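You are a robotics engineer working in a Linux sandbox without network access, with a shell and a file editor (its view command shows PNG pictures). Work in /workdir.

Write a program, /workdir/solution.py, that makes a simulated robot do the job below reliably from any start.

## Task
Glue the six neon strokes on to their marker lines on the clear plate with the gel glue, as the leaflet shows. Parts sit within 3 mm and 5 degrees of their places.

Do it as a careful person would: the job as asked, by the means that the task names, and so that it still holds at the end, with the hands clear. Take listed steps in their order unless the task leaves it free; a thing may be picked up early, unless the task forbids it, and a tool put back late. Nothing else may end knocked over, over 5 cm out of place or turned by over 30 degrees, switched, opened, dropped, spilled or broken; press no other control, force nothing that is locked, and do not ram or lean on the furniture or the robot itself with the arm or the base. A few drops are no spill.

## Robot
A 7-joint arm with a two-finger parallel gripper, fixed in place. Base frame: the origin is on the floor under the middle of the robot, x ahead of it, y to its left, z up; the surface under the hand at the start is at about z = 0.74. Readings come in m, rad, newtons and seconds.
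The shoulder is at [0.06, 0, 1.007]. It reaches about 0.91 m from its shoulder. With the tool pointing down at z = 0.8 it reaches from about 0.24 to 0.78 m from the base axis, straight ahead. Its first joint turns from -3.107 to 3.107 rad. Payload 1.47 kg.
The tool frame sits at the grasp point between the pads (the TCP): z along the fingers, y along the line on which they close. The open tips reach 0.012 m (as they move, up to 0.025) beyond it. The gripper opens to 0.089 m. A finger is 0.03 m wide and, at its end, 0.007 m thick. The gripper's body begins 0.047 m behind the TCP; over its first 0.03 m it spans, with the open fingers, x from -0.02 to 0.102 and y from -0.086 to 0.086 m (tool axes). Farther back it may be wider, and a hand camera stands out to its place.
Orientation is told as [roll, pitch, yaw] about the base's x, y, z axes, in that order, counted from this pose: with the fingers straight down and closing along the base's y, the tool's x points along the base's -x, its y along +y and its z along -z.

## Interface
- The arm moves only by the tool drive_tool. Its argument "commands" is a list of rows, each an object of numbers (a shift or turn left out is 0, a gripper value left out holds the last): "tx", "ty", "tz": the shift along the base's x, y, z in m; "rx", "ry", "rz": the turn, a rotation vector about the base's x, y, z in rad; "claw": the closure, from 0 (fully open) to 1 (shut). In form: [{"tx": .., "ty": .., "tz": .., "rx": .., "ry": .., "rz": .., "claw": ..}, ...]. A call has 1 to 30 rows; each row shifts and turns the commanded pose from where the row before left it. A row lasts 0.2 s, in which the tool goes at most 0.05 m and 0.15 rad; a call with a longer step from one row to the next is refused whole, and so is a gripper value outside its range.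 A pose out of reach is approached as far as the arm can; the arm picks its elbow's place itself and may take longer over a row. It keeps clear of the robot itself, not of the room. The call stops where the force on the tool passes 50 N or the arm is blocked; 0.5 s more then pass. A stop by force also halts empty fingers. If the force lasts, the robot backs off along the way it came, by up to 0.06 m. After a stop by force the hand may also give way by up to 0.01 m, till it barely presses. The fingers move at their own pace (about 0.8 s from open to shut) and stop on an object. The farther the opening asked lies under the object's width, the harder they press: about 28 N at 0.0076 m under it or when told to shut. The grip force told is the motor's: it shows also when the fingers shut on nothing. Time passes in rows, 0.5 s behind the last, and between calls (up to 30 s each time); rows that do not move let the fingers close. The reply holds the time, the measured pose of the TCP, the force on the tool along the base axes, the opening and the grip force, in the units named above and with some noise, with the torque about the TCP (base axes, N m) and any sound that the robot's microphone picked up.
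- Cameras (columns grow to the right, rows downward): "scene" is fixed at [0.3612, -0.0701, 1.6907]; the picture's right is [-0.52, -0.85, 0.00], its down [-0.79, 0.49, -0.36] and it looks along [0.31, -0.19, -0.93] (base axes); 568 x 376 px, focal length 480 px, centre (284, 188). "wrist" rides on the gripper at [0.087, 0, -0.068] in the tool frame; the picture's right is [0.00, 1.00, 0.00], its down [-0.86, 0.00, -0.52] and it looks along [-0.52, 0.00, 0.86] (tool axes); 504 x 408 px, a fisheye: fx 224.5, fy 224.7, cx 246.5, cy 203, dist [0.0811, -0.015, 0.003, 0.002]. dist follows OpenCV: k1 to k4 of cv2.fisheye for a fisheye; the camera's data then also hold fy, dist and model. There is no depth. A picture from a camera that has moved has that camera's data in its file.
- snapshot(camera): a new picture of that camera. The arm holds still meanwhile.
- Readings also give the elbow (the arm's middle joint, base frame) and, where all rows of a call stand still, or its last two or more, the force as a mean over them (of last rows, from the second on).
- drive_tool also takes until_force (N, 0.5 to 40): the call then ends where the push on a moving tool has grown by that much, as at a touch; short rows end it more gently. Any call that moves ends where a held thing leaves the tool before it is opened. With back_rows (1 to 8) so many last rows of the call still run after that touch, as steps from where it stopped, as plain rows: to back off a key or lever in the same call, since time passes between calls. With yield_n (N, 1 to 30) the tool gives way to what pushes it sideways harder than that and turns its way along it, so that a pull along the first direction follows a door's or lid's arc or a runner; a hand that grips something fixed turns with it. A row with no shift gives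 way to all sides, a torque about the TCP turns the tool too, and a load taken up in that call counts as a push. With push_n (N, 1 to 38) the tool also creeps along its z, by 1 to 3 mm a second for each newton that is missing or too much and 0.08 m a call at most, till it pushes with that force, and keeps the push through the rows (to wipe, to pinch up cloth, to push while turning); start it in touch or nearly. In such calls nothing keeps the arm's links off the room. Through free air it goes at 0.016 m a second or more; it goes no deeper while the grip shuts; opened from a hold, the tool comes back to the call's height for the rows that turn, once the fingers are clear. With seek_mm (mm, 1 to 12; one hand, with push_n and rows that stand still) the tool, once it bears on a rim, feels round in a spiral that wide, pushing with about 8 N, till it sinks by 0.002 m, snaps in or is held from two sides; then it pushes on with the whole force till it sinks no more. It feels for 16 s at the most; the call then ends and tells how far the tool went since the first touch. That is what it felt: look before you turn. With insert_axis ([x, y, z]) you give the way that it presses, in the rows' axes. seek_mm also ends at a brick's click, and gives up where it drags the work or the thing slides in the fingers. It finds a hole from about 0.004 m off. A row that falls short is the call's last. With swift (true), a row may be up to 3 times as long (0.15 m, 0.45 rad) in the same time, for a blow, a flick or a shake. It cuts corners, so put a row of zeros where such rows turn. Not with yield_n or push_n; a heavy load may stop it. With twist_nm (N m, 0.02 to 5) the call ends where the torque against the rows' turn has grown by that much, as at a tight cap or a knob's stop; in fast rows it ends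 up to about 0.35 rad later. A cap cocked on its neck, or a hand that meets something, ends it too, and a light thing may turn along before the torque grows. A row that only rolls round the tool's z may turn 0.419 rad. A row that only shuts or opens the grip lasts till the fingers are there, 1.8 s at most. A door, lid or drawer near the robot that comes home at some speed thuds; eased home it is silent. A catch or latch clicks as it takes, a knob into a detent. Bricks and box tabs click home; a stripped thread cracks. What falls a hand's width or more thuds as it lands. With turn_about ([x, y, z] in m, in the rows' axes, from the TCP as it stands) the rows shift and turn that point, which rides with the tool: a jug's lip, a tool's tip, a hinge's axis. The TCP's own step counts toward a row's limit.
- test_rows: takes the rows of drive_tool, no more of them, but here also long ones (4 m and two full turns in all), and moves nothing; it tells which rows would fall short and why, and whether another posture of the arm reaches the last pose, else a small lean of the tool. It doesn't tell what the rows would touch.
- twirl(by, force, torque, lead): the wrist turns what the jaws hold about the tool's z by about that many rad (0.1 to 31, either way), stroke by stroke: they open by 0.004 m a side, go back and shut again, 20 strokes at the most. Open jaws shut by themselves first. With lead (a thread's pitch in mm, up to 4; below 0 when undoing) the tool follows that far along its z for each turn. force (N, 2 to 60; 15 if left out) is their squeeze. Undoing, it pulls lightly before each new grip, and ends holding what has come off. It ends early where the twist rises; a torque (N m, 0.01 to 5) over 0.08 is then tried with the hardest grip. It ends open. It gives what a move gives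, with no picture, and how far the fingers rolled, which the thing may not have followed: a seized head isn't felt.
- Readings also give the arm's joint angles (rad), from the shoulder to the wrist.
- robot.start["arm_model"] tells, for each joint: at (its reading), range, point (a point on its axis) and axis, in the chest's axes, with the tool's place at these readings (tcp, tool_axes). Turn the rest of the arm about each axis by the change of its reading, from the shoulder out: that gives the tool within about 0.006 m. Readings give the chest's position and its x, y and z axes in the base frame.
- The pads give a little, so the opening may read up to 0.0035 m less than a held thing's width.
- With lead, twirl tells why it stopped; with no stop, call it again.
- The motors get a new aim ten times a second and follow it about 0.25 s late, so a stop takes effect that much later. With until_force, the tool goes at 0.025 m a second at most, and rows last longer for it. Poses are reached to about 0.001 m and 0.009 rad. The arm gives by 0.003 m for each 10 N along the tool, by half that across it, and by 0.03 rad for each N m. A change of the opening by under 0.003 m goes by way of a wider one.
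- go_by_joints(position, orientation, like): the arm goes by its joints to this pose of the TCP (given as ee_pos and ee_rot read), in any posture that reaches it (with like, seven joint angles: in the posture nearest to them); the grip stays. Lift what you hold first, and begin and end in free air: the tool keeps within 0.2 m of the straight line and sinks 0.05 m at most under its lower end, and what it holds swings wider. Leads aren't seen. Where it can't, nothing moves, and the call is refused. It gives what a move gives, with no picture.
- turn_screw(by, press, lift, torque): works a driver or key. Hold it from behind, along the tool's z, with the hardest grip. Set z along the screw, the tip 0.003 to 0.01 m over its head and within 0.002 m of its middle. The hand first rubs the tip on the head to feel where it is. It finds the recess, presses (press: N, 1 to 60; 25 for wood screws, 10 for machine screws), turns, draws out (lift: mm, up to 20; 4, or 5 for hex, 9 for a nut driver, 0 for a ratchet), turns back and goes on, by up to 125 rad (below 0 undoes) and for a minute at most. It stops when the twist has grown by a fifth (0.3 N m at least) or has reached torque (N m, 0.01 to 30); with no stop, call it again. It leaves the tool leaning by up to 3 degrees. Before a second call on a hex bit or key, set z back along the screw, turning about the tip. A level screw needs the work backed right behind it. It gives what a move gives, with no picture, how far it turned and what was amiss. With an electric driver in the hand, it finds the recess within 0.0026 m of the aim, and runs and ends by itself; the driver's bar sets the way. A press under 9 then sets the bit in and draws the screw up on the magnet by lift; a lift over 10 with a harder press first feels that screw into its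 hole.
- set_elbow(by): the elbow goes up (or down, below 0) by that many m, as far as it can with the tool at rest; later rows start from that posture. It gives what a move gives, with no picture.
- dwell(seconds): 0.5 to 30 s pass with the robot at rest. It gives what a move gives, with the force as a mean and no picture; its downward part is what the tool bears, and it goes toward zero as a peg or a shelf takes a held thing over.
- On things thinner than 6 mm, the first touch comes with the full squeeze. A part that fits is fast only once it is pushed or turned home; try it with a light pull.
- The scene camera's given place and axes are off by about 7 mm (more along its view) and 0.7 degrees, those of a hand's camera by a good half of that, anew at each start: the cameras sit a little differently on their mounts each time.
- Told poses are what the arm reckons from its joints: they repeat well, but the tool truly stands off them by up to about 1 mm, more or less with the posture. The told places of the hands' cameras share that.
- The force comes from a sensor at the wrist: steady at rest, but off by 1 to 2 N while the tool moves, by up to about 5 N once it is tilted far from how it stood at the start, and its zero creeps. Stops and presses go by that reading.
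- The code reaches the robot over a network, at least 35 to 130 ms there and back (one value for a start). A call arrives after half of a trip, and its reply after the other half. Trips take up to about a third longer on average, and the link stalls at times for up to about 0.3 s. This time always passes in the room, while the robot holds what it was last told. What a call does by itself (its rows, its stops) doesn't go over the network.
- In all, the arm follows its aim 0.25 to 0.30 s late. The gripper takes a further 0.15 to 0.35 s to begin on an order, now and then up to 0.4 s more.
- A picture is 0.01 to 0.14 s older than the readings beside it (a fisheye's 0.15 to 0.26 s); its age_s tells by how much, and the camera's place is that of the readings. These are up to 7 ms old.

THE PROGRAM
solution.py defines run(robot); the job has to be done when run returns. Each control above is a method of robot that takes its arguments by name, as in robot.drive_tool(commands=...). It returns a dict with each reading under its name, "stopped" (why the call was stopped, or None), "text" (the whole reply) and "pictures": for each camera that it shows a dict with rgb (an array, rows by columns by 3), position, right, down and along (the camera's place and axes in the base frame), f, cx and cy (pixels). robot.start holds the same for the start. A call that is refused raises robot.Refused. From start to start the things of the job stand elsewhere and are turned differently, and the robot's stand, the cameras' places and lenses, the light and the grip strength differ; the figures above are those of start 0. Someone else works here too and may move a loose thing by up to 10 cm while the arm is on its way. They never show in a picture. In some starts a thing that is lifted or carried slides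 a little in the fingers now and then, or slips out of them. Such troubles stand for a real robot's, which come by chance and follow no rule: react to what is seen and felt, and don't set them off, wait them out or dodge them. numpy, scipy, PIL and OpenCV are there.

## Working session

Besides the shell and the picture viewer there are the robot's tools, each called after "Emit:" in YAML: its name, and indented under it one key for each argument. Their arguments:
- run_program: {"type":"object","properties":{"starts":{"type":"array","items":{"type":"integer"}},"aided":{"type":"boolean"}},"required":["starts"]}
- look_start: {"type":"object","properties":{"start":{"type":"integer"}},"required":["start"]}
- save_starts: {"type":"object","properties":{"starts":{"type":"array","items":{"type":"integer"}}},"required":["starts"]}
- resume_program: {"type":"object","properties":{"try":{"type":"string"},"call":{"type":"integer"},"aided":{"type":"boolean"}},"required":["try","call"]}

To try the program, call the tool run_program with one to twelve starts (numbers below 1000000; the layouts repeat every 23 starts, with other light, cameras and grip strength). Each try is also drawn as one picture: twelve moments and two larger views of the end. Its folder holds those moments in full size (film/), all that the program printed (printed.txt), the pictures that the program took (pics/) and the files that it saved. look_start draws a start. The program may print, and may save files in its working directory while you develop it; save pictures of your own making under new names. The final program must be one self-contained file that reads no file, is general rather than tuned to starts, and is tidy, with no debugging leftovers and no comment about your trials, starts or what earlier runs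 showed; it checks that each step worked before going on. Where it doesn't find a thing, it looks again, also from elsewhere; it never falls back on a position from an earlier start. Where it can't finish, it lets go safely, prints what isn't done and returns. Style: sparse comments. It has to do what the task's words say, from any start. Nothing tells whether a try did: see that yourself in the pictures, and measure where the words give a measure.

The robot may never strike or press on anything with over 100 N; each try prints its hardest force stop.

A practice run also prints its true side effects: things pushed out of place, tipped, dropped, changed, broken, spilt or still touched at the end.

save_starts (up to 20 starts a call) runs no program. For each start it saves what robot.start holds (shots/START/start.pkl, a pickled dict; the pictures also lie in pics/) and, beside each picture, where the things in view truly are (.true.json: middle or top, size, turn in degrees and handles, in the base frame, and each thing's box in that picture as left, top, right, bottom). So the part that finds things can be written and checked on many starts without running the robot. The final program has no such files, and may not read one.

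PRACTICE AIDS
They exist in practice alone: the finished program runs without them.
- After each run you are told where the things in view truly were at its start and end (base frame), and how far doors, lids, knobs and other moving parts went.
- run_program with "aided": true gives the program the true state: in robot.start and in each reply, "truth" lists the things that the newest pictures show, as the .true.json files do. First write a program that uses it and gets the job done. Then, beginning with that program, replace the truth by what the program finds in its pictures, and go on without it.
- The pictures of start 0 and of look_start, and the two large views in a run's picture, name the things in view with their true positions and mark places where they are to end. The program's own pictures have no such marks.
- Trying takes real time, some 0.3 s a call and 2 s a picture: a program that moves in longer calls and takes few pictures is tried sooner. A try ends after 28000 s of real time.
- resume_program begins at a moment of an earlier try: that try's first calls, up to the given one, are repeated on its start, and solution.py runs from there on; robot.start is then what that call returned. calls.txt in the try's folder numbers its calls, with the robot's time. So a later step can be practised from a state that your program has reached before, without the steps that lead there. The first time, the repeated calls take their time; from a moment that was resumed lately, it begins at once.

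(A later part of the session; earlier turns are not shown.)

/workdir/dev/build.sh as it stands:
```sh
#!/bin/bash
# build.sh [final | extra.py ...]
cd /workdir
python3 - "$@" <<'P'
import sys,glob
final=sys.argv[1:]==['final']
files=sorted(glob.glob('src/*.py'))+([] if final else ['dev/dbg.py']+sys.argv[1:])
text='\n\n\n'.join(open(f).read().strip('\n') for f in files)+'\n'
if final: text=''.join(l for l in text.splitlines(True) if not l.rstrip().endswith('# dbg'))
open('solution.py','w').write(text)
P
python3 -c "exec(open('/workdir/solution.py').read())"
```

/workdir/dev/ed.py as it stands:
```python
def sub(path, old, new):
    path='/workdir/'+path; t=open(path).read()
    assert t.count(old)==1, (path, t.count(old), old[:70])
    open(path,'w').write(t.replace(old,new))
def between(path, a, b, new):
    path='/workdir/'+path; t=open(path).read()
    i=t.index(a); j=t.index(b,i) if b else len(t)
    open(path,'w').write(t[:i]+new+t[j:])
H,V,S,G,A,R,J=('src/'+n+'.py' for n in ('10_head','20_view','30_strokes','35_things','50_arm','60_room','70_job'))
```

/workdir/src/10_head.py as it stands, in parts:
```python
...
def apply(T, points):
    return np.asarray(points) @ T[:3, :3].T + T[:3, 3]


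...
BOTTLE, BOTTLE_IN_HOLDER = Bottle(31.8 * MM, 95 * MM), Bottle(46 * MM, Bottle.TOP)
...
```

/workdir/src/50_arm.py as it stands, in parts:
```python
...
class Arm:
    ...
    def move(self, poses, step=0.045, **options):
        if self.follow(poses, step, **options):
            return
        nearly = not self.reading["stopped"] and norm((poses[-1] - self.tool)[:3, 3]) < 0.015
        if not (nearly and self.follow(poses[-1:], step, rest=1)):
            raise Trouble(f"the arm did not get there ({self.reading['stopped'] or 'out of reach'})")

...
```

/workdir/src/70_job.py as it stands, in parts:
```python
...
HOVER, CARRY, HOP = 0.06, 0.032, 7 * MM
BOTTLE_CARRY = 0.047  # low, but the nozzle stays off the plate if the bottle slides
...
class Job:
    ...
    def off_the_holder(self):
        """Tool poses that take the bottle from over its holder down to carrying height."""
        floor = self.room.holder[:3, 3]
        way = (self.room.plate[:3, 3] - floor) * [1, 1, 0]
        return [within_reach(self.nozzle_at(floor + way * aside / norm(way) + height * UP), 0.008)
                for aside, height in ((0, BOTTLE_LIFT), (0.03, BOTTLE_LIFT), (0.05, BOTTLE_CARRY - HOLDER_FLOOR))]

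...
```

```bash
cd /workdir; sed -n 1,380p src/70_job.py
```

```text
# ---------------------------------------------------------------- the job

TOLERANCE = 4 * MM, np.radians(5)  # with 1 mm for what the pictures may be out by
WET_TIME, FETCH_TIME, SET_TIME = 56.0, 15.0, 16.5
HOVER, CARRY, HOP = 0.06, 0.032, 7 * MM
BOTTLE_CARRY = 0.047  # low, but the nozzle stays off the plate if the bottle slides
BOTTLE_SLIDES = [*product((0, 0.012, 0.024, 0.036), [SAGGED]), (0, SWUNG), (0.02, SWUNG), (0, TIPPED), (0.03, TIPPED)]
SNAP_FORCE = 16.0  # frees what has fallen on to one dot of glue, and leaves the plate in its stops
PRESSED = 0.7 * MM  # by how much a gentle touch reads low
# by how much a way may be raised, and pulled towards the robot
DETOURS = [(0, 0), (0, 0.05), (0.012, 0), (0, 0.11), (0.04, 0), (0.04, 0.05), (0.09, 0.03), (0.09, 0.09), (0.16, 0.16)]
# winding, lean, and the hand's place from the plate: ahead, to the left, up
WIDE_VIEWS = [(0.3, 0.0, -0.17, -0.17, 0.25), (0.3, 0.0, -0.17, 0.19, 0.25), (0.3, 0.3, -0.03, 0.28, 0.22),
              (0.3, 0.3, -0.03, 0.0, 0.22), (0.3, 0.3, -0.05, -0.26, 0.22)]
VARIANTS = [(0, 0, 0, 0, 0), (0.5, 0, 0, 0.07, 0), (-0.6, 0, 0, -0.07, 0)]
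CLOSE_VIEWS = [(0.4, 0.35, -0.03, -0.01, 0.12), (0.4, -0.2, 0.02, 0.01, 0.09), (2.0, 0.0, -0.01, 0.02, 0.09),
               (3.3, 0.0, -0.03, 0.0, 0.11), (4.6, 0.0, 0.0, -0.02, 0.09)]


def viewpoint(plate, winding, lean, *offset):
    p = plate[:3, 3] + offset
    return within_reach(hand(p, bearing(p) + winding, lean))


def offset_between(A, B):
    d = change(A, B)
    return norm(d[:3]), norm(d[3:])


class Job:
    def __init__(self, robot):
        self.arm = Arm(robot)
        self.room = None
        self.glued = {}
        self.held = None
        self.in_hand = None
        self.seen_in_hand = None
        self.surveyed = []
        self.width = 0.0
        self.winding = 0.0
        self.dry_at = 0.0
        self.dot_rounds = dict.fromkeys(STROKES, 0)
        self.seen_overturned = dict.fromkeys(STROKES, 0)

    @property
    def loose(self):
        return [s for s in STROKES if s not in self.glued]

    # ------------------------------------------------------------ getting about

    def route(self, goal, opening):
        """The lowest clear way to the goal."""
        points = hand_points(round(max(opening, self.arm.opening), 3))
        load, least, step = np.zeros((1, 3)), 0.065, 0.045
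        if self.held:
            load, step = apply(self.in_hand, self.held.hull), 0.028
            least = BOTTLE_CARRY if self.held is BOTTLE else CARRY
            points = np.vstack([points, load])
        for height, pull in DETOURS:
            across = sweep(self.arm.polar, to_polar(goal), self.room.table + least + height, pull, load)
            way = in_steps([self.arm.aim, *across, goal], step)
            gaps = [self.room.clearance(apply(T, points), [self.held]) for T in way]
            ends = np.minimum(gaps[0] + 2 * MM * np.arange(len(way)), gaps[-1] + 2 * MM * np.arange(len(way))[::-1])
            if np.all(gaps >= np.minimum(ends, 6 * MM) - 1e-6):
                break
        dbg("route", height, pull, len(way)) if self.held else 0  # dbg
        return way

    def travel(self, goal, opening=None):
        way = self.route(goal, opening or 0)
        if not self.arm.can_follow(way):
            dbg("cannot follow", self.arm.reading["joint angles"])  # dbg
            self.refold(to_polar(goal))
            way = self.route(goal, opening or 0)
        self.arm.move(way, opening=opening, rest=1)

    def refold(self, towards):
        """Go up and back, and from there by the joints into the plain posture."""
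        here = self.arm.polar
        high = np.array([0.45, here[1], 1.0, 0, 0, np.clip(here[5], 0.3, 2 * np.pi - 0.3)])
        self.arm.follow(self.route(from_polar(high), 0))
        high[[1, 5]] = towards[[1, 5]]
        self.arm.refold(from_polar(high))

    def pictures(self, plate, places):
        views = []
        for place in places:
            goal = viewpoint(plate, *place)
            if self.room:
                self.travel(goal, 0.0)
            else:
                self.arm.move(sweep(self.arm.polar, to_polar(goal), 0.9, 0) + [goal], opening=0.0, rest=2)
            views.append(self.arm.look())
        return views

    # ------------------------------------------------------------ looking round

    def spot_plate(self):
        arm = self.arm
        spots = [spot_plate(arm.view(p, name)) for name, p in arm.robot.start["pictures"].items()]
        for b in (0.0, 0.6, -0.6):
            if max(spots)[0] > 0.6:
                break
            arm.refold(from_polar([0.45, b, 1.05, 0, 0, 0.4]))
            arm.wait(0.5)
            spots += [spot_plate(arm.look(name)) for name in arm.mounts]
        score, x, y, yaw = max(spots)
        if score < 0.5:
            raise Trouble("the marked plate is not to be seen")
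        return flat_pose(x, y, TABLE_Z + PLATE_RISE, yaw)

    def feel_level(self, plate):
        """The plate's height, by a touch of the shut fingers on a bare part of it."""
        spot = apply(plate, (0.065, -0.045, finger_reach(0) + 8 * MM))
        goal = hand(spot, bearing(spot) + 4.6)
        self.arm.move(sweep(self.arm.polar, to_polar(goal), spot[2] + 0.03, 0) + [goal], rest=1)
        if not self.arm.feel(shifted(goal, -0.02 * UP), step=1.5 * MM):
            raise Trouble("the plate was not felt")
        self.arm.wait(0.5)
        level = self.arm.tool[2, 3] - finger_reach(0) + PRESSED
        dbg("level", round(level, 4), "fit", round(plate[2, 3], 4))  # dbg
        self.arm.rise(0.07)
        return level

    def survey(self, attempt):
        plate = self.spot_plate()
        self.arm.refold(from_polar([0.42, bearing(plate[:3, 3]), 1.0, 0, 0, 0.3]))
        views = self.pictures(plate, [*np.add(WIDE_VIEWS, VARIANTS[attempt]), *CLOSE_VIEWS])
        plate = calibrate(views, plate, False)
        plate[2, 3] = self.feel_level(plate)
        plate = calibrate(views, plate, True)
        self.surveyed += views
        holder = find_holder(self.surveyed, plate[2, 3] - PLATE_RISE + HOLDER_FLOOR)
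        if holder is None:
            raise Trouble("the glue bottle is not to be seen")
        self.room = Room(plate, holder, find_leaflets(views, plate), bare_table(views))
        self.find_strokes(views, STROKES)
        dbg_survey(self, views)  # dbg

    def find_strokes(self, views, strokes):
        for stroke in strokes:
            T = find(stroke, views, self.room.table)
            if T is not None:
                self.room.forget(stroke)
                self.room.things[stroke] = T
        self.room.note_clutter()

    def examine(self, thing, place):
        """Look closely from four sides; gives the shape that the thing shows there, or None."""
        room, views = self.room, []
        for winding in (0.5, 2.0, 4.3, 5.8)[::1 if self.arm.polar[5] < np.pi else -1]:
            goal = hand(at_height(place[:2], room.table + 0.085), bearing(place) + winding) @ pose((-0.015, 0, 0))
            for _ in range(25):
                if not room.allows(goal, 0.08):
                    goal = within_reach(shifted(goal, 0.01 * (UP / 3 - outward(place))))
            self.travel(goal, 0.08)
            views.append(self.arm.look())
        room.forget(thing)
        score, shape, T = make_out(thing, views, room, place, 0.12)
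        if score < 0.55:
            return None
        if isinstance(shape, Fallen):
            T = facing(shape, views, T)
        else:
            shape, T = right_way_up(thing, views, room, T, 0.12 * self.seen_overturned[thing])
            self.seen_overturned[thing] += tilt_of(T) > 2.8
        room.things[shape] = T
        if room.flat_on_table(shape):
            room.things[shape] = flat_pose(*T[:2, 3], room.table, yaw_of(T))
        dbg("seen", type(shape).__name__, dbg_err(shape, T))  # dbg
        if self.arm.contorted:
            self.refold(self.arm.polar)
        return shape

    def locate(self, thing):
        """The shape that the thing shows now; the table is looked over if its place is not known."""
        room = self.room
        shape = next((s for s in room.things if s.name == thing.name), None)
        for variant, radius in zip(VARIANTS, (0.5, 0.7, 1.0)):
            if shape:
                break
            views = self.pictures(room.plate, np.add(WIDE_VIEWS, variant))
            self.find_strokes(views, [s for s in self.loose if s is not thing
                                      and not {FALLEN.get(s), TUMBLED[s]} & set(room.things)])
            if thing is BOTTLE and find(BOTTLE_IN_HOLDER, views, room.holder[2, 3]) is not None:
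                return BOTTLE_IN_HOLDER
            score, _, T = make_out(thing, views, room, room.plate[:3, 3], radius)
            shape = score > 0.33 and self.examine(thing, T[:3, 3])
        if not shape:
            raise Trouble(f"the {thing.name} is not to be seen")
        return shape

    def trim_plate(self, view):
        room = self.room.with_thing(self.held, self.held_at) if self.held else self.room
        plate, marks = track_plate(view, room.plate, self.loose, room.things.items())
        dbg("plate", marks, show(inverse(self.room.plate) @ plate)[[0, 1, 5]])  # dbg
        if marks >= 8:
            self.room.plate = plate
            self.room.things.update({stroke: plate @ place for stroke, place in self.glued.items()})

    # ------------------------------------------------------------ holding things

    def grasp(self, thing, width, meant, T):
        """Close on the thing at T; the hand was meant to stand at meant, and the pads centre what they close on."""
        self.arm.fingers(0.0)
        if not -4 * MM < self.arm.opening - width < 3 * MM:
            self.arm.fingers(width + 0.012)
            raise Trouble(f"the fingers did not close on the {thing.name}")
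        missed = (inverse(meant) @ self.arm.tool)[:3, 3] * [1, 0, 1]
        self.held, self.in_hand, self.width = thing, shifted(inverse(meant) @ T, -missed), width
        self.seen_in_hand = None

    def release(self, opening):
        self.arm.fingers(opening)
        self.held = None

    @property
    def held_at(self):
        return self.arm.tool @ self.in_hand

    def still_holding(self):
        if self.arm.opening < self.width - 4.5 * MM:
            self.held = None
        return self.held is not None

    def confirm_hold(self):
        name = self.held.name
        if not self.still_holding():
            raise Trouble(f"the {name} slipped out of the fingers")

    def look_at_held(self):
        self.confirm_hold()
        return self.arm.look()

    def hover(self, grip):
        """Go over the shape and see just where it is; tells whether the grip still suits."""
        room, shape = self.room, grip.shape
        T = room.things[shape]
        self.travel(within_reach(shifted(grip.taking(T), HOVER * UP)), grip.spread)
        view = self.arm.look()
        score, seen = refit(shape, [view], T, ON_LEVEL, room.others(shape), pose(rotation=T[:3, :3].T))
        dbg("over", shape.name, round(score, 2), show(inverse(T) @ seen)[[0, 1, 5]], dbg_err(shape, seen), "cost", round(grip.cost, 2))  # dbg
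        if score < (0.75 if room.flat_on_table(shape) and shape in STROKES else 0.45):
            room.forget(shape)
            self.find_strokes([view], [shape] if shape in STROKES else [])
            return False
        room.things[shape] = seen
        distance, angle = offset_between(T, seen)
        return distance < 3 * MM and angle < 0.05 or distance < 0.01 and angle < 0.15 and grip.can_take(room, seen)

    def holds_fast(self, width, force=2.0):
        """Nudge what stands between the fingers both ways: if glued, it runs the plate into its stops."""
        arm, start, opening = self.arm, self.arm.aim, self.arm.opening
        arm.fingers(width - 3 * MM)

        def stops(way):
            arm.feel(shifted(start, way * (4.5 + force / 2) * MM * start[:3, 1] * [1, 1, 0]), force, step=0.5 * MM)
            dbg("pull", show(inverse(start) @ arm.tool)[1], arm.reading["wrist_force"], arm.opening)  # dbg
            return abs((inverse(start) @ arm.tool)[1, 3]) < 3.5 * MM

        fast = stops(1) and stops(-1)
        arm.feel(start, force=4, step=MM)
        arm.fingers(opening)
        return fast

    def in_the_glue(self, shape):
        """Whether the shape lies on a line that has been dotted and is still bare."""
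        core = apply(inverse(self.room.plate) @ self.room.things[shape], shape.core)
        return any(np.max(s.offsets((core - s.home[:3, 3])[:, :2]), axis=0).min() < shape.half + 8 * MM
                   for s in self.loose if self.dot_rounds[s])

    def take(self, grip):
        arm, room, shape = self.arm, self.room, grip.shape
        T = room.things[shape]
        goal = grip.taking(T)
        near = shifted(goal, shape.height * UP)
        arm.move([shifted(goal, LIFT * UP), near], 0.02)
        arm.settle((0, 0, 0), near[:3, 3])
        arm.feel(shifted(arm.aim, -shape.height * UP), force=3, step=4 * MM)
        if arm.tool[2, 3] - goal[2, 3] > max(4 * MM, shape.height / 2 - 5 * MM):
            room.forget(shape)
            raise Trouble(f"the fingers met something at the {shape.name}")
        if self.in_the_glue(shape) and self.holds_fast(grip.width) and self.holds_fast(grip.width, SNAP_FORCE):
            raise Stuck(f"the {shape.name} has stuck to the plate where it fell")
        self.grasp(shape, grip.width, goal, goal @ inverse(grip.holding(T)) @ T)
        dbg("took", show(inverse(goal) @ arm.tool), arm.reading["wrist_force"])  # dbg
        room.forget(shape)
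        arm.rise(max(room.table + CARRY - T[2, 3], 0.02))

    def carry(self, T):
        """Bring the held thing over T, low enough for a fall to do no harm; gives a picture."""
        foot = apply(T, self.held.hull)[:, 2].min()
        self.travel(within_reach(shifted(T @ inverse(self.in_hand), (self.room.table + CARRY - foot) * UP)))
        self.arm.wait(0.5)
        return self.look_at_held()

    def lower(self, T, force=10.0, depth=0.7 * MM):
        """Press the held thing down at T, in a light grip so that it levels; gives how much too high the hand stays."""
        arm, goal = self.arm, T @ inverse(self.in_hand)
        arm.move([shifted(goal, max(arm.aim[2, 3] - goal[2, 3], 0.02) * UP)], 0.02)
        arm.feel(shifted(goal, 0.01 * UP), force, 5 * MM)
        self.confirm_hold()
        arm.fingers(self.width - 2 * MM)
        if arm.tool[2, 3] - goal[2, 3] < 0.014:
            arm.settle(self.in_hand[:3, 3], T[:3, 3] + 0.01 * UP)
            arm.feel(shifted(arm.aim, (goal[2, 3] - depth - arm.tool[2, 3]) * UP), force)
        dbg("down", show(inverse(T) @ self.held_at), arm.reading["wrist_force"], arm.reading["gripper_force"])  # dbg
        return arm.tool[2, 3] - goal[2, 3]

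    def leave(self, T):
        self.room.things[self.held] = T
        self.release(self.width + 0.005)

    def set_aside(self, T):
        self.carry(T)
        if self.lower(T) > 5 * MM:
            self.arm.feel(T @ inverse(self.in_hand), force=15, step=4 * MM)
        self.leave(T)
        self.arm.rise(LIFT)

    def lay_aside(self):
        room, shape = self.room, self.held

        def can_leave(T):
            return room.allows(T @ inverse(self.in_hand), round(self.width + 0.005, 3), [shape], LIFT)

        wanted = [grip for grip, _ in placing_ways(room, shape)] if shape in STROKES else []
        for grips_after in (wanted, []):
            rest = resting_place(room, shape, grips_after, can_leave, self.arm.tool[:3, 3])
            if rest is not None:
                return self.set_aside(rest)
        raise Trouble(f"there is no room to put the {shape.name} down")

    def rake(self, shape):
        """Draw a thing that the hand cannot take into the open."""
        arm, (tool, shift) = self.arm, raking_way(self.room, shape)
        place = apply(self.room.things[shape], shape.core).mean(0) + shift / 2
        dbg("rake", shape.name, show(tool), shift * 1000, dbg_err(shape, self.room.things[shape]))  # dbg
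        self.travel(shifted(tool, RAKE_RISE * UP), 0.0)
        arm.feel(tool, force=3, step=4 * MM)
        dbg("touched", show(inverse(pose(tool[:3, 3])) @ arm.tool)[:3], arm.reading["wrist_force"])  # dbg
        arm.feel(shifted(arm.aim, shift), force=6, step=5 * MM)
        dbg("raked", show(inverse(pose(tool[:3, 3])) @ arm.tool)[:3], arm.reading["wrist_force"], arm.reading["stopped"])  # dbg
        arm.move([arm.raised(LIFT)], 0.02)
        self.examine(shape.thing, place)

    def ready_way(self, shape, ways):
        """Hover over the shape with the first of these grips that can take it. If none can, it is laid
        somewhere better; then, or if it is not as expected, None is given."""
        room, T = self.room, self.room.things[shape]
        way = next((way for way in ways if room.flat_on_table(shape) and way[0].can_take(room, T)), None)
        if way:
            return way if self.hover(way[0]) else None
        grip, rest = staging_way(room, shape, [way[0] for way in ways]) or (None, None)
        if grip is None:
            self.rake(shape)
        elif self.hover(grip):
            self.take(grip)
            self.set_aside(rest)
            if shape not in STROKES:
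                self.examine(shape.thing, rest[:3, 3])
        return None

    # ------------------------------------------------------------ the glue

    def check_bottle(self):
        """Look how the bottle sits in the fingers; gives the picture."""
        view, start = self.look_at_held(), self.held_at
        score, T = 0.0, start
        for sag, spread in BOTTLE_SLIDES:
            if score < 0.75:
                guess = self.in_hand @ pose(-sag * UP)
                fit = refit(BOTTLE, [view], self.arm.tool @ guess, spread, pivot=pinch_of(BOTTLE, guess))
                score, T = max((score, T), fit, key=lambda f: f[0])
        dbg("hold", BOTTLE.name, round(score, 2), show(inverse(start) @ T), round(self.arm.opening, 4), "old", dbg_err(BOTTLE, start), "new", dbg_err(BOTTLE, T))  # dbg
        if score < 0.5:
            raise Trouble("the glue bottle is not seen to sit well in the fingers")
        if norm((T - start)[:3, 3]) > 3.5 * MM:
            self.in_hand = inverse(self.arm.tool) @ T
        self.track_roll(view)
```

```bash
cd /workdir; sed -n 381,720p src/70_job.py
```

```text
        return view

    def track_roll(self, view):
        """A roll along the pads is nearly in the line of sight, so it is told by comparing pictures of one hold."""
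        score, T = refit(BOTTLE, [view], self.held_at, ROLLED, pivot=pinch_of(BOTTLE, self.in_hand))
        seen = apply(inverse(self.arm.tool), T[:3, 3])
        if self.seen_in_hand is None:
            self.seen_in_hand = seen
        moved = (seen - self.seen_in_hand) @ self.in_hand[:3, :3]
        if score > 0.8 and norm(moved) > 2.5 * MM:
            self.seen_in_hand = seen
            if abs(moved[2]) < 1.5 * MM:
                self.in_hand = self.in_hand @ pose(at_height(moved[:2], 0))
                dbg("ROLLED", moved * 1000, dbg_err(BOTTLE, self.held_at))  # dbg

    def confirm_bottle_home(self):
        score, _ = refit(BOTTLE_IN_HOLDER, [self.arm.look()], self.room.holder, UPRIGHT)
        dbg("holder", round(score, 2), show(inverse(self.room.holder) @ _)[:2], dbg_err(BOTTLE, self.room.holder))  # dbg
        self.room.bottle_home = score > 0.45
        if not self.room.bottle_home:
            raise Trouble("the glue bottle is not in its holder")

    def take_bottle(self, grip, winding):
        arm, room = self.arm, self.room
        standing = bottle_at(room.holder[:3, 3], winding)
        goal = standing @ grip
        self.travel(goal @ pose((0, 0, -HOVER)), 0.05)
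        self.confirm_bottle_home()
        arm.move([goal], 0.02)
        arm.settle((0, 0, 0), goal[:3, 3])
        self.grasp(BOTTLE, 2 * BOTTLE.RADIUS, goal, standing)
        self.winding, room.bottle_home = winding, False
        dbg("gripped", show(inverse(goal) @ arm.tool), arm.reading["wrist_force"])  # dbg
        arm.move([arm.raised(BOTTLE_LIFT)], 0.02, rest=1)
        self.check_bottle()
        short = room.holder[2, 3] + BOTTLE_LIFT - self.held_at[2, 3]
        if short > 4 * MM:
            arm.rise(short)

    def nozzle_at(self, tip):
        return bottle_at(tip, self.winding) @ inverse(self.in_hand)

    def off_the_holder(self):
        """Tool poses that take the bottle from over its holder down to carrying height."""
        floor = self.room.holder[:3, 3]
        way = (self.room.plate[:3, 3] - floor) * [1, 1, 0]
        return [within_reach(self.nozzle_at(floor + way * aside / norm(way) + height * UP), 0.008)
                for aside, height in ((0, BOTTLE_LIFT), (0.03, BOTTLE_LIFT), (0.05, BOTTLE_CARRY - HOLDER_FLOOR))]

    def return_bottle(self):
        arm, floor = self.arm, self.room.holder[:3, 3]

        def short():
            return self.held_at[2, 3] - floor[2]

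        self.travel(self.off_the_holder()[-1])
        self.check_bottle()
        arm.move(self.off_the_holder()[1::-1], 0.025, rest=1)
        for _ in range(2):
            self.check_bottle()
            arm.move([self.nozzle_at(floor + BOTTLE_LIFT * UP)], 0.02)
            arm.settle(self.in_hand[:3, 3], floor + BOTTLE_LIFT * UP)
            arm.feel(shifted(arm.aim, -(BOTTLE_LIFT + 4 * MM) * UP), force=3, step=5 * MM)
            dbg("returned", show(inverse(pose(floor)) @ self.held_at)[:3], arm.reading["wrist_force"])  # dbg
            if 8 * MM <= short() < 0.04:
                arm.seek_down()
                dbg("sought", show(inverse(pose(floor)) @ self.held_at)[:3], arm.reading["stopped"])  # dbg
            if abs(short()) < 8 * MM and norm(self.held_at[:2, 3] - floor[:2]) < 7 * MM:
                self.release(0.05)
                arm.move([arm.aim @ pose((0, 0, -HOVER))], 0.03, rest=1)
                return self.confirm_bottle_home()
            arm.rise(BOTTLE_LIFT - short())
        raise Trouble("the glue bottle did not go into its holder")

    def lay_bottle_down(self):
        """Lay the bottle on the table, as flat as the hand can hold it, so that it can be taken anew."""
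        arm, spot = self.arm, next(free_spots(self.room, FALLEN[BOTTLE], self.arm.tool[:3, 3]), None)
        if spot is None:
            raise Trouble("there is no room to put the glue bottle down")
        T = min((hand(spot, bearing(spot) + 0.3, lean) @ self.in_hand for lean in np.arange(-0.7, 0.75, 0.1)),
                key=lambda P: abs(P[2, 2]))
        self.carry(shifted(T, spot - apply(T, (0, 0, BOTTLE.TOP / 2))))
        arm.feel(shifted(arm.aim, -LIFT * UP), step=5 * MM)
        self.release(0.05)
        arm.rise(LIFT)

    def dab(self, dot):
        """Touch the nozzle to this spot from just above it; gives the time of the touch."""
        arm = self.arm
        if self.held_at[2, 3] - dot[2] > 2 * HOP and arm.feel(self.nozzle_at(dot + HOP * UP), step=5 * MM):
            dbg("EARLY touch", self.held_at[2, 3] - dot[2])  # dbg
            arm.rise(HOP)
        else:
            arm.settle(self.in_hand[:3, 3], dot + HOP * UP)
        if not arm.feel(shifted(arm.aim, (dot[2] - HOP - self.held_at[2, 3]) * UP)):
            raise Trouble("the nozzle did not touch the plate")
        dbg("dot", show(inverse(pose(dot)) @ self.held_at)[:3], arm.reading["wrist_force"])  # dbg
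        self.confirm_hold()
        sag = self.held_at[2, 3] + PRESSED - dot[2]
        if abs(sag) > 1.5 * MM:
            self.in_hand = self.in_hand @ pose(-sag * UP)
        return arm.time

    def dot_glue(self, stroke, next_winding):
        """Dot the stroke's line and put the bottle back; gives the time of the first dot."""
        arm, room = self.arm, self.room
        runs, low = stroke.dots + (0, 7, -7)[self.dot_rounds[stroke] % 3] * MM, BOTTLE_CARRY - PLATE_RISE

        def line(s, height=0.0):
            return apply(room.plate @ stroke.home, at_height(stroke.along(s)[0], height))

        grip, winding = min(islice(bottle_ways(room, line(runs)), 4), default=(None, None),
                            key=lambda way: abs(way[1] % (2 * np.pi) - next_winding) + 10 * abs(way[1]))
        if grip is None:
            raise Trouble("the glue bottle is out of reach")
        self.take_bottle(grip, winding)
        arm.move(self.off_the_holder(), 0.025)
        self.travel(self.nozzle_at(line(runs[0], low)))
        self.trim_plate(self.check_bottle())
        self.dot_rounds[stroke] += 1
        first = self.dab(line(runs[0]))
        for a, b in zip(runs, runs[1:]):
            arm.move([self.nozzle_at(p) for p in line(np.linspace(a, b, int((b - a) / 0.02) + 2), HOP)], rest=1)
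            self.dab(line(b))
        arm.move([arm.raised(low), within_reach(self.nozzle_at(line(runs, low).mean(0)))], 0.025, rest=1)
        view = self.check_bottle()
        seen = sum(dot_shows(view, room.plate, stroke, s) for s in runs)
        dbg("dots seen", seen, "of", len(runs))  # dbg
        self.return_bottle()
        if seen < len(runs) - 1:
            raise Trouble("the glue dots do not show on the line")
        return first

    def retrieve_bottle(self):
        """Find the dropped bottle and stand it in its holder again."""
        for _ in range(5):
            fallen = self.locate(BOTTLE)
            if fallen is BOTTLE_IN_HOLDER:
                self.room.bottle_home = True
                return
            way = self.ready_way(fallen, uprighting_ways(self.room))
            if way:
                grip, self.winding = way
                self.take(grip)
                self.held, self.in_hand = BOTTLE, self.in_hand @ fallen.upright
                return self.return_bottle()
        raise Trouble("the glue bottle could not be picked up")

    # ------------------------------------------------------------ the strokes

    def stand_up(self, grip, spot, side):
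        """Stand a fallen stroke on its cut end, take it anew by its walls and set it on its foot."""
        arm, fallen = self.arm, grip.shape
        T, way_round = on_end(grip, spot, side)
        self.take(grip)
        self.carry(T)
        if abs(self.lower(T, force=1.5, depth=4 * MM)) > 5 * MM:
            raise Trouble(f"the {fallen.name} would not stand on its end")
        self.release(TURNING_ROOM)
        dbg("on end", arm.reading["joint angles"])  # dbg
        arm.move(way_round, 0.02, rest=1)
        arm.settle((0, 0, 0), way_round[-1][:3, 3])
        arm.look()  # dbg
        dbg("round", arm.reading["joint angles"])  # dbg
        self.grasp(fallen.thing, 2 * HALF_WIDTH, way_round[-1], T @ fallen.upright)
        arm.rise(LIFT)
        self.lay_aside()

    def turn_over(self, tumbled):
        grip, rest = turning_way(self.room, tumbled) or (None, None)
        if grip is None:
            return self.rake(tumbled)
        dbg("turning", round(grip.width, 3), "tilts", np.degrees([tilt_of(self.room.things[tumbled]), tilt_of(rest), np.pi - tilt_of(grip.taking(self.room.things[tumbled])), np.pi - tilt_of(grip.holding(rest))]).round(), "fall", round(apply(rest, tumbled.hull)[:, 2].min() - self.room.table, 4))  # dbg
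        if self.hover(grip):
            self.take(grip)
            self.carry(rest)
            self.lower(rest, force=2.0)
            self.release(grip.spread)
            self.arm.move([self.arm.aim @ pose((0, 0, -0.025))], 0.01)
            self.arm.rise(LIFT)
            self.examine(tumbled.thing, rest[:3, 3])

    def lay_ready(self, stroke):
        """Hover over the stroke, standing ready; gives a grip and the home that it can be taken to."""
        for _ in range(10):
            shape = self.locate(stroke)
            if shape is TUMBLED[stroke]:
                self.turn_over(shape)
                continue
            way = self.ready_way(shape, (placing_ways if shape is stroke else upending_ways)(self.room, shape))
            if way and shape is stroke:
                return way
            if way:
                self.stand_up(*way)
        raise Trouble(f"the {stroke.name} could not be laid ready")

    def sits_true(self, grip, view):
        """Whether the held stroke is where it was gripped. The curl can creep along the pads, which span it;
        a short creep is allowed for, but a long one looks like a swing."""
        stroke = self.held
        area = mismatch(stroke, view, self.held_at, self.room.others(stroke))
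        dbg("carry", stroke.name, area, round(self.arm.opening, 4), dbg_err(stroke, self.held_at))  # dbg
        if grip.width > 2 * HALF_WIDTH:
            _, seen = refit(stroke, [view], self.held_at, CREPT, pivot=grip.place)
            creep = (inverse(self.held_at @ grip.place) @ seen @ grip.place)[0, 3]
            self.in_hand = self.in_hand @ pose(0.8 * creep * grip.place[:3, 0])
            dbg("creep", round(creep * 1000, 1), dbg_err(stroke, self.held_at))  # dbg
            if abs(creep) > (1 + self.dot_rounds[stroke]) * MM:
                return False
        return area <= (100 if stroke.straight else 1200)

    def mount(self, stroke):
        arm, room = self.arm, self.room
        if arm.contorted:
            self.refold(arm.polar)
        grip, home = self.lay_ready(stroke)
        if arm.time > self.dry_at - FETCH_TIME:
            self.dry_at = self.dot_glue(stroke, arm.polar[5]) + WET_TIME
            grip, home = self.lay_ready(stroke)
        if arm.time > self.dry_at - FETCH_TIME:
            raise Trouble("the glue is too old")
        self.take(grip)
        view = self.carry(room.plate @ home)
        self.trim_plate(view)
        dbg("glue age", round(arm.time - self.dry_at + WET_TIME, 1))  # dbg
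        if not self.sits_true(grip, view):
            raise Trouble(f"the {stroke.name} has slid in the fingers")
        self.dry_at = 0.0
        if self.lower(room.plate @ home) > 0.012:
            arm.rise(LIFT)
            raise Trouble(f"the {stroke.name} met something above the plate")
        self.leave(room.plate @ home)
        self.trim_plate(arm.look())
        dbg("off", dbg_true(stroke))  # dbg
        arm.wait(SET_TIME)
        if not self.holds_fast(grip.width):
            raise Trouble(f"the {stroke.name} did not stick")
        self.glued[stroke] = home

    def misplaced(self):
        """Look over the finished sign; gives the strokes that are not seen to stand on their lines."""
        room, astray = self.room, []
        views = self.pictures(room.plate, CLOSE_VIEWS[2:])
        seen = {s: refit(s, views, room.things[s], ON_LEVEL, room.others(s)) for s in STROKES}
        play = np.median([(T - room.things[s])[:3, 3] for s, (_, T) in seen.items()], axis=0)
        plate = shifted(room.plate, play.clip(-1.5 * MM, 1.5 * MM))
        for stroke, (score, T) in seen.items():
            offsets = [offset_between(plate @ home, T) for home in stroke.homes]
            dbg("final", stroke.name, round(score, 2), np.array(min(offsets, key=lambda o: o[1])) * [1000, 57.3], dbg_true(stroke))  # dbg
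            if score < 0.35 or not np.less(offsets, TOLERANCE).all(1).any():
                astray.append(stroke)
        return astray

    # ------------------------------------------------------------ the whole job

    def put_away(self):
        """Put away whatever is held and lift the hand clear."""
        arm = self.arm
        if self.held:
            arm.wait(1.0)
        if self.still_holding() and self.held is BOTTLE:
            with suppress(Trouble):
                self.return_bottle()
        if self.still_holding():
            (self.lay_bottle_down if self.held is BOTTLE else self.lay_aside)()
        arm.follow([arm.raised(TABLE_Z + 0.09 - arm.aim[2, 3])], 0.02)

    def glue_on(self, stroke):
        self.put_away()
        if not self.room.bottle_home:
            self.retrieve_bottle()
        try:
            self.mount(stroke)
        except Stuck:
            if stroke not in self.room.things:
                raise
            self.glued[stroke] = inverse(self.room.plate) @ self.room.things[stroke]

    def persist(self, step, tries):
        for attempt in range(tries):
            try:
                return step(attempt)
            except (Trouble, self.arm.robot.Refused) as trouble:
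                dbg("TROUBLE", trouble, "|", self.arm.reading["text"][-200:].replace("\n", " "))  # dbg
                self.arm.look()  # dbg
                self.arm.look("scene")  # dbg
                if attempt == tries - 1 or isinstance(trouble, Stuck):
                    raise
                print(f"{trouble}; trying again")

    def work(self):
        self.persist(self.survey, len(VARIANTS))
        for stroke in STROKES:
            dbg("====", stroke.name)  # dbg
            self.persist(lambda _: self.glue_on(stroke), 8)
        self.put_away()
        for stroke in self.misplaced():
            print(f"not done: the {stroke.name} is glued on, but is not seen to stand on its line")
        self.refold(self.arm.polar)

    def give_up(self):
        """Leave nothing in the hand, and the hand clear."""
        arm = self.arm
        try:
            self.put_away()
        except (Trouble, arm.robot.Refused):
            if self.held:
                arm.feel(shifted(arm.aim, (TABLE_Z - arm.aim[2, 3]) * UP), force=3, step=5 * MM)
                self.release(self.width + 0.02)
            arm.follow([arm.raised(0.1)], 0.02)


def run(robot):
    job = Job(robot)
    dbg_start(job)  # dbg
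    try:
        job.work()
    except Exception as trouble:
        job.give_up()
        print("stopped:", trouble)
        for stroke in job.loose:
            print(f"not done: the {stroke.name} is not glued on its line")
        if job.room and not job.room.bottle_home:
            print("not done: the glue bottle is not back in its holder")
    dbg_end(job)  # dbg
```

```bash
cd /workdir; cat dev/t81.py; python3 dev/t81.py 041 042 045 049 053 054 055 2>&1 | tail -70 | cut -c1-200; cat dev/judge.py | head -50
```

```text
exec(open('/workdir/dev/load.py').read())
import sys,re,os
for d in sorted(sum([glob.glob(f'/workdir/runs/{int(a):03d}_*') for a in sys.argv[1:]],[])):
    if not os.path.exists(d+'/log.pkl'): continue
    L=pickle.load(open(d+'/log.pkl','rb')); lines=open(d+'/out.txt').read().split('\n')
    for k,line in enumerate(lines):
        if 'TROUBLE' in line and ('left the tool' in line or 'slipped out' in line):
            i=int(re.search(r' p(\d+) ',line)[1])+1; l=L[i]
            if (l['held'] or line.split('|')[0]).find('glue bottle')<0: continue
            tr=[(m['time']-l['time'],t) for m in L[i:i+9] for t in m['truth'] or [] if t['name']=='gel glue bottle']
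            hp=l['tool'][:3,3]; prev=L[i-1]['tool'][:3,3]
            if tr and norm(np.array(tr[-1][1]['centre'][:2])-hp[:2])>.14:
                print(d[14:],'from',(prev*1000).round()[:2],'hand',(hp*1000).round(),' '.join(f"| {a:.1f}s {(np.array(t['centre'])*1000).round().astype(int)} t{t['tilt']}" for a,t in tr[:5]))
042_start132 from [ 686. -325.] hand [639. -85. 855.] | 0.0s [619 -43 766] t96 | 0.0s [623 -29 761] t91 | 7.0s [619 219 753] t90 | 8.9s [619 219 753] t90 | 11.5s [619 219 753] t90
045_start135 from [ 569. -230.] hand [ 659. -382.  864.] | 0.0s [591 -51 753] t90 | 0.0s [592 -51 753] t90 | 17.4s [593 -55 753] t90 | 19.3s [593 -55 753] t90 | 21.8s [593 -55 753] t90
045_start145 from [ 610. -228.] hand [ 657. -370.  866.] | 0.0s [ 559 -434  753] t90 | 0.0s [ 553 -440  753] t90 | 4.9s [ 530 -465  753] t90 | 12.3s [ 530 -465  753] t90 | 14.9s [ 530 -465  753] t90
049_start150 from [ 760. -283.] hand [ 785. -325.  896.] | 0.0s [ 601 -283  753] t90 | 5.1s [ 476 -280  753] t90 | 8.2s [ 476 -280  753] t90 | 12.6s [ 476 -280  753] t90 | 14.8s [ 476 -280  753] t90
053_start136 from [ 684. -225.] hand [ 684. -225.  894.] | 0.0s [ 632 -357  753] t90 | 0.0s [ 631 -361  753] t90 | 14.0s [ 616 -448  753] t90 | 23.7s [ 616 -448  753] t90 | 27.1s [ 616 -448  753] t90
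053_start136 from [ 593. -294.] hand [ 617. -245.  869.] | 0.0s [ 751 -384  753] t90 | 0.0s [ 754 -385  753] t90 | 15.7s [ 787 -394  753] t90 | 19.3s [ 787 -394  753] t90 | 22.6s [ 787 -394  753] t90
053_start156 from [639.  32.] hand [ 698. -208.  868.] | 0.0s [ 759 -341  755] t92 | 0.0s [ 759 -341  755] t92 | 6.0s [ 759 -341  755] t92 | 14.3s [ 759 -341  755] t92 | 17.1s [ 759 -341  755] t92
054_start167 from [ 576. -291.] hand [ 643. -230.  875.] | 0.0s [ 650 -217  785] t25 | 0.0s [ 637 -201  757] t82 | 3.7s [ 373 -440  753] t90 | 14.1s [ 371 -442  753] t90 | 17.2s [ 371 -442  753] t90
054_start168 from [ 522. -396.] hand [ 570. -391.  876.] | 0.0s [ 665 -570  753] t90 | 0.0s [ 669 -572  753] t90 | 6.8s [ 718 -602  753] t90 | 17.1s [ 718 -602  753] t90 | 20.3s [ 718 -602  753] t90
# judge.py RUN: final TRUE errors and troubles of aided debug runs
import sys,glob,re,numpy as np
for d in sorted(glob.glob(f'/workdir/runs/{int(sys.argv[1]):03d}_*')):
    t=open(d+'/out.txt').read(); e=[]
    for l in t.split('\n'):
        m=re.search(r' final .*TRUE \[(.*?)\] (\S+) tilt (\d+)',l)
        if m: e.append((np.hypot(*np.array(m[1].split(),float)[:2]),abs((float(m[2])+90)%180-90),int(m[3])))
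    tr=[re.sub(r'the arm did not get there \(stopped.*left the tool.*','slip',x.split('|')[0])[:44] for x in re.findall(r'TROUBLE (.*)',t)]
    print(d[-8:],len(e),np.max(e,0).round(1) if e else '',t.strip().split('\n')[-1][:7],'sought',t.count('sought'),tr)
```

```bash
cd /workdir; cp -r src bak/src_1224_0545; python3 - <<'P'
exec(open('/workdir/dev/ed.py').read())
sub(J,'''BOTTLE_SLIDES = [''','''BOTTLE_PACE = 0.018  # m a row; a bottle that falls rolls on at the speed of the hand
BOTTLE_SLIDES = [''')
sub(J,'''            load, step = apply(self.in_hand, self.held.hull), 0.028
            least = BOTTLE_CARRY if self.held is BOTTLE else CARRY
''','''            load = apply(self.in_hand, self.held.hull)
            least = BOTTLE_CARRY if self.held is BOTTLE else CARRY
            step = BOTTLE_PACE if self.held.name == BOTTLE.name else 0.028
''')
sub(J,'arm.move(self.off_the_holder()[1::-1], 0.025, rest=1)','arm.move(self.off_the_holder()[1::-1], BOTTLE_PACE, rest=1)')
sub(J,'arm.move(self.off_the_holder(), 0.025)','arm.move(self.off_the_holder(), BOTTLE_PACE)')
P
grep -n "gaps\[0\] + 2" src/70_job.py; dev/build.sh; grep -h "glue age" runs/055_*/out.txt | awk '{print $NF}' | sort -n | awk '{a[NR]=$1} END{print NR,a[1],a[int(NR/2)],a[int(NR*.9)],a[NR]}'; grep -h "too old" runs/05[345]_*/out.txt | wc -l
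```

```text
65:            ends = np.minimum(gaps[0] + 2 * MM * np.arange(len(way)), gaps[-1] + 2 * MM * np.arange(len(way))[::-1])
66 30.0 37.7 42.0 47.0
3
```

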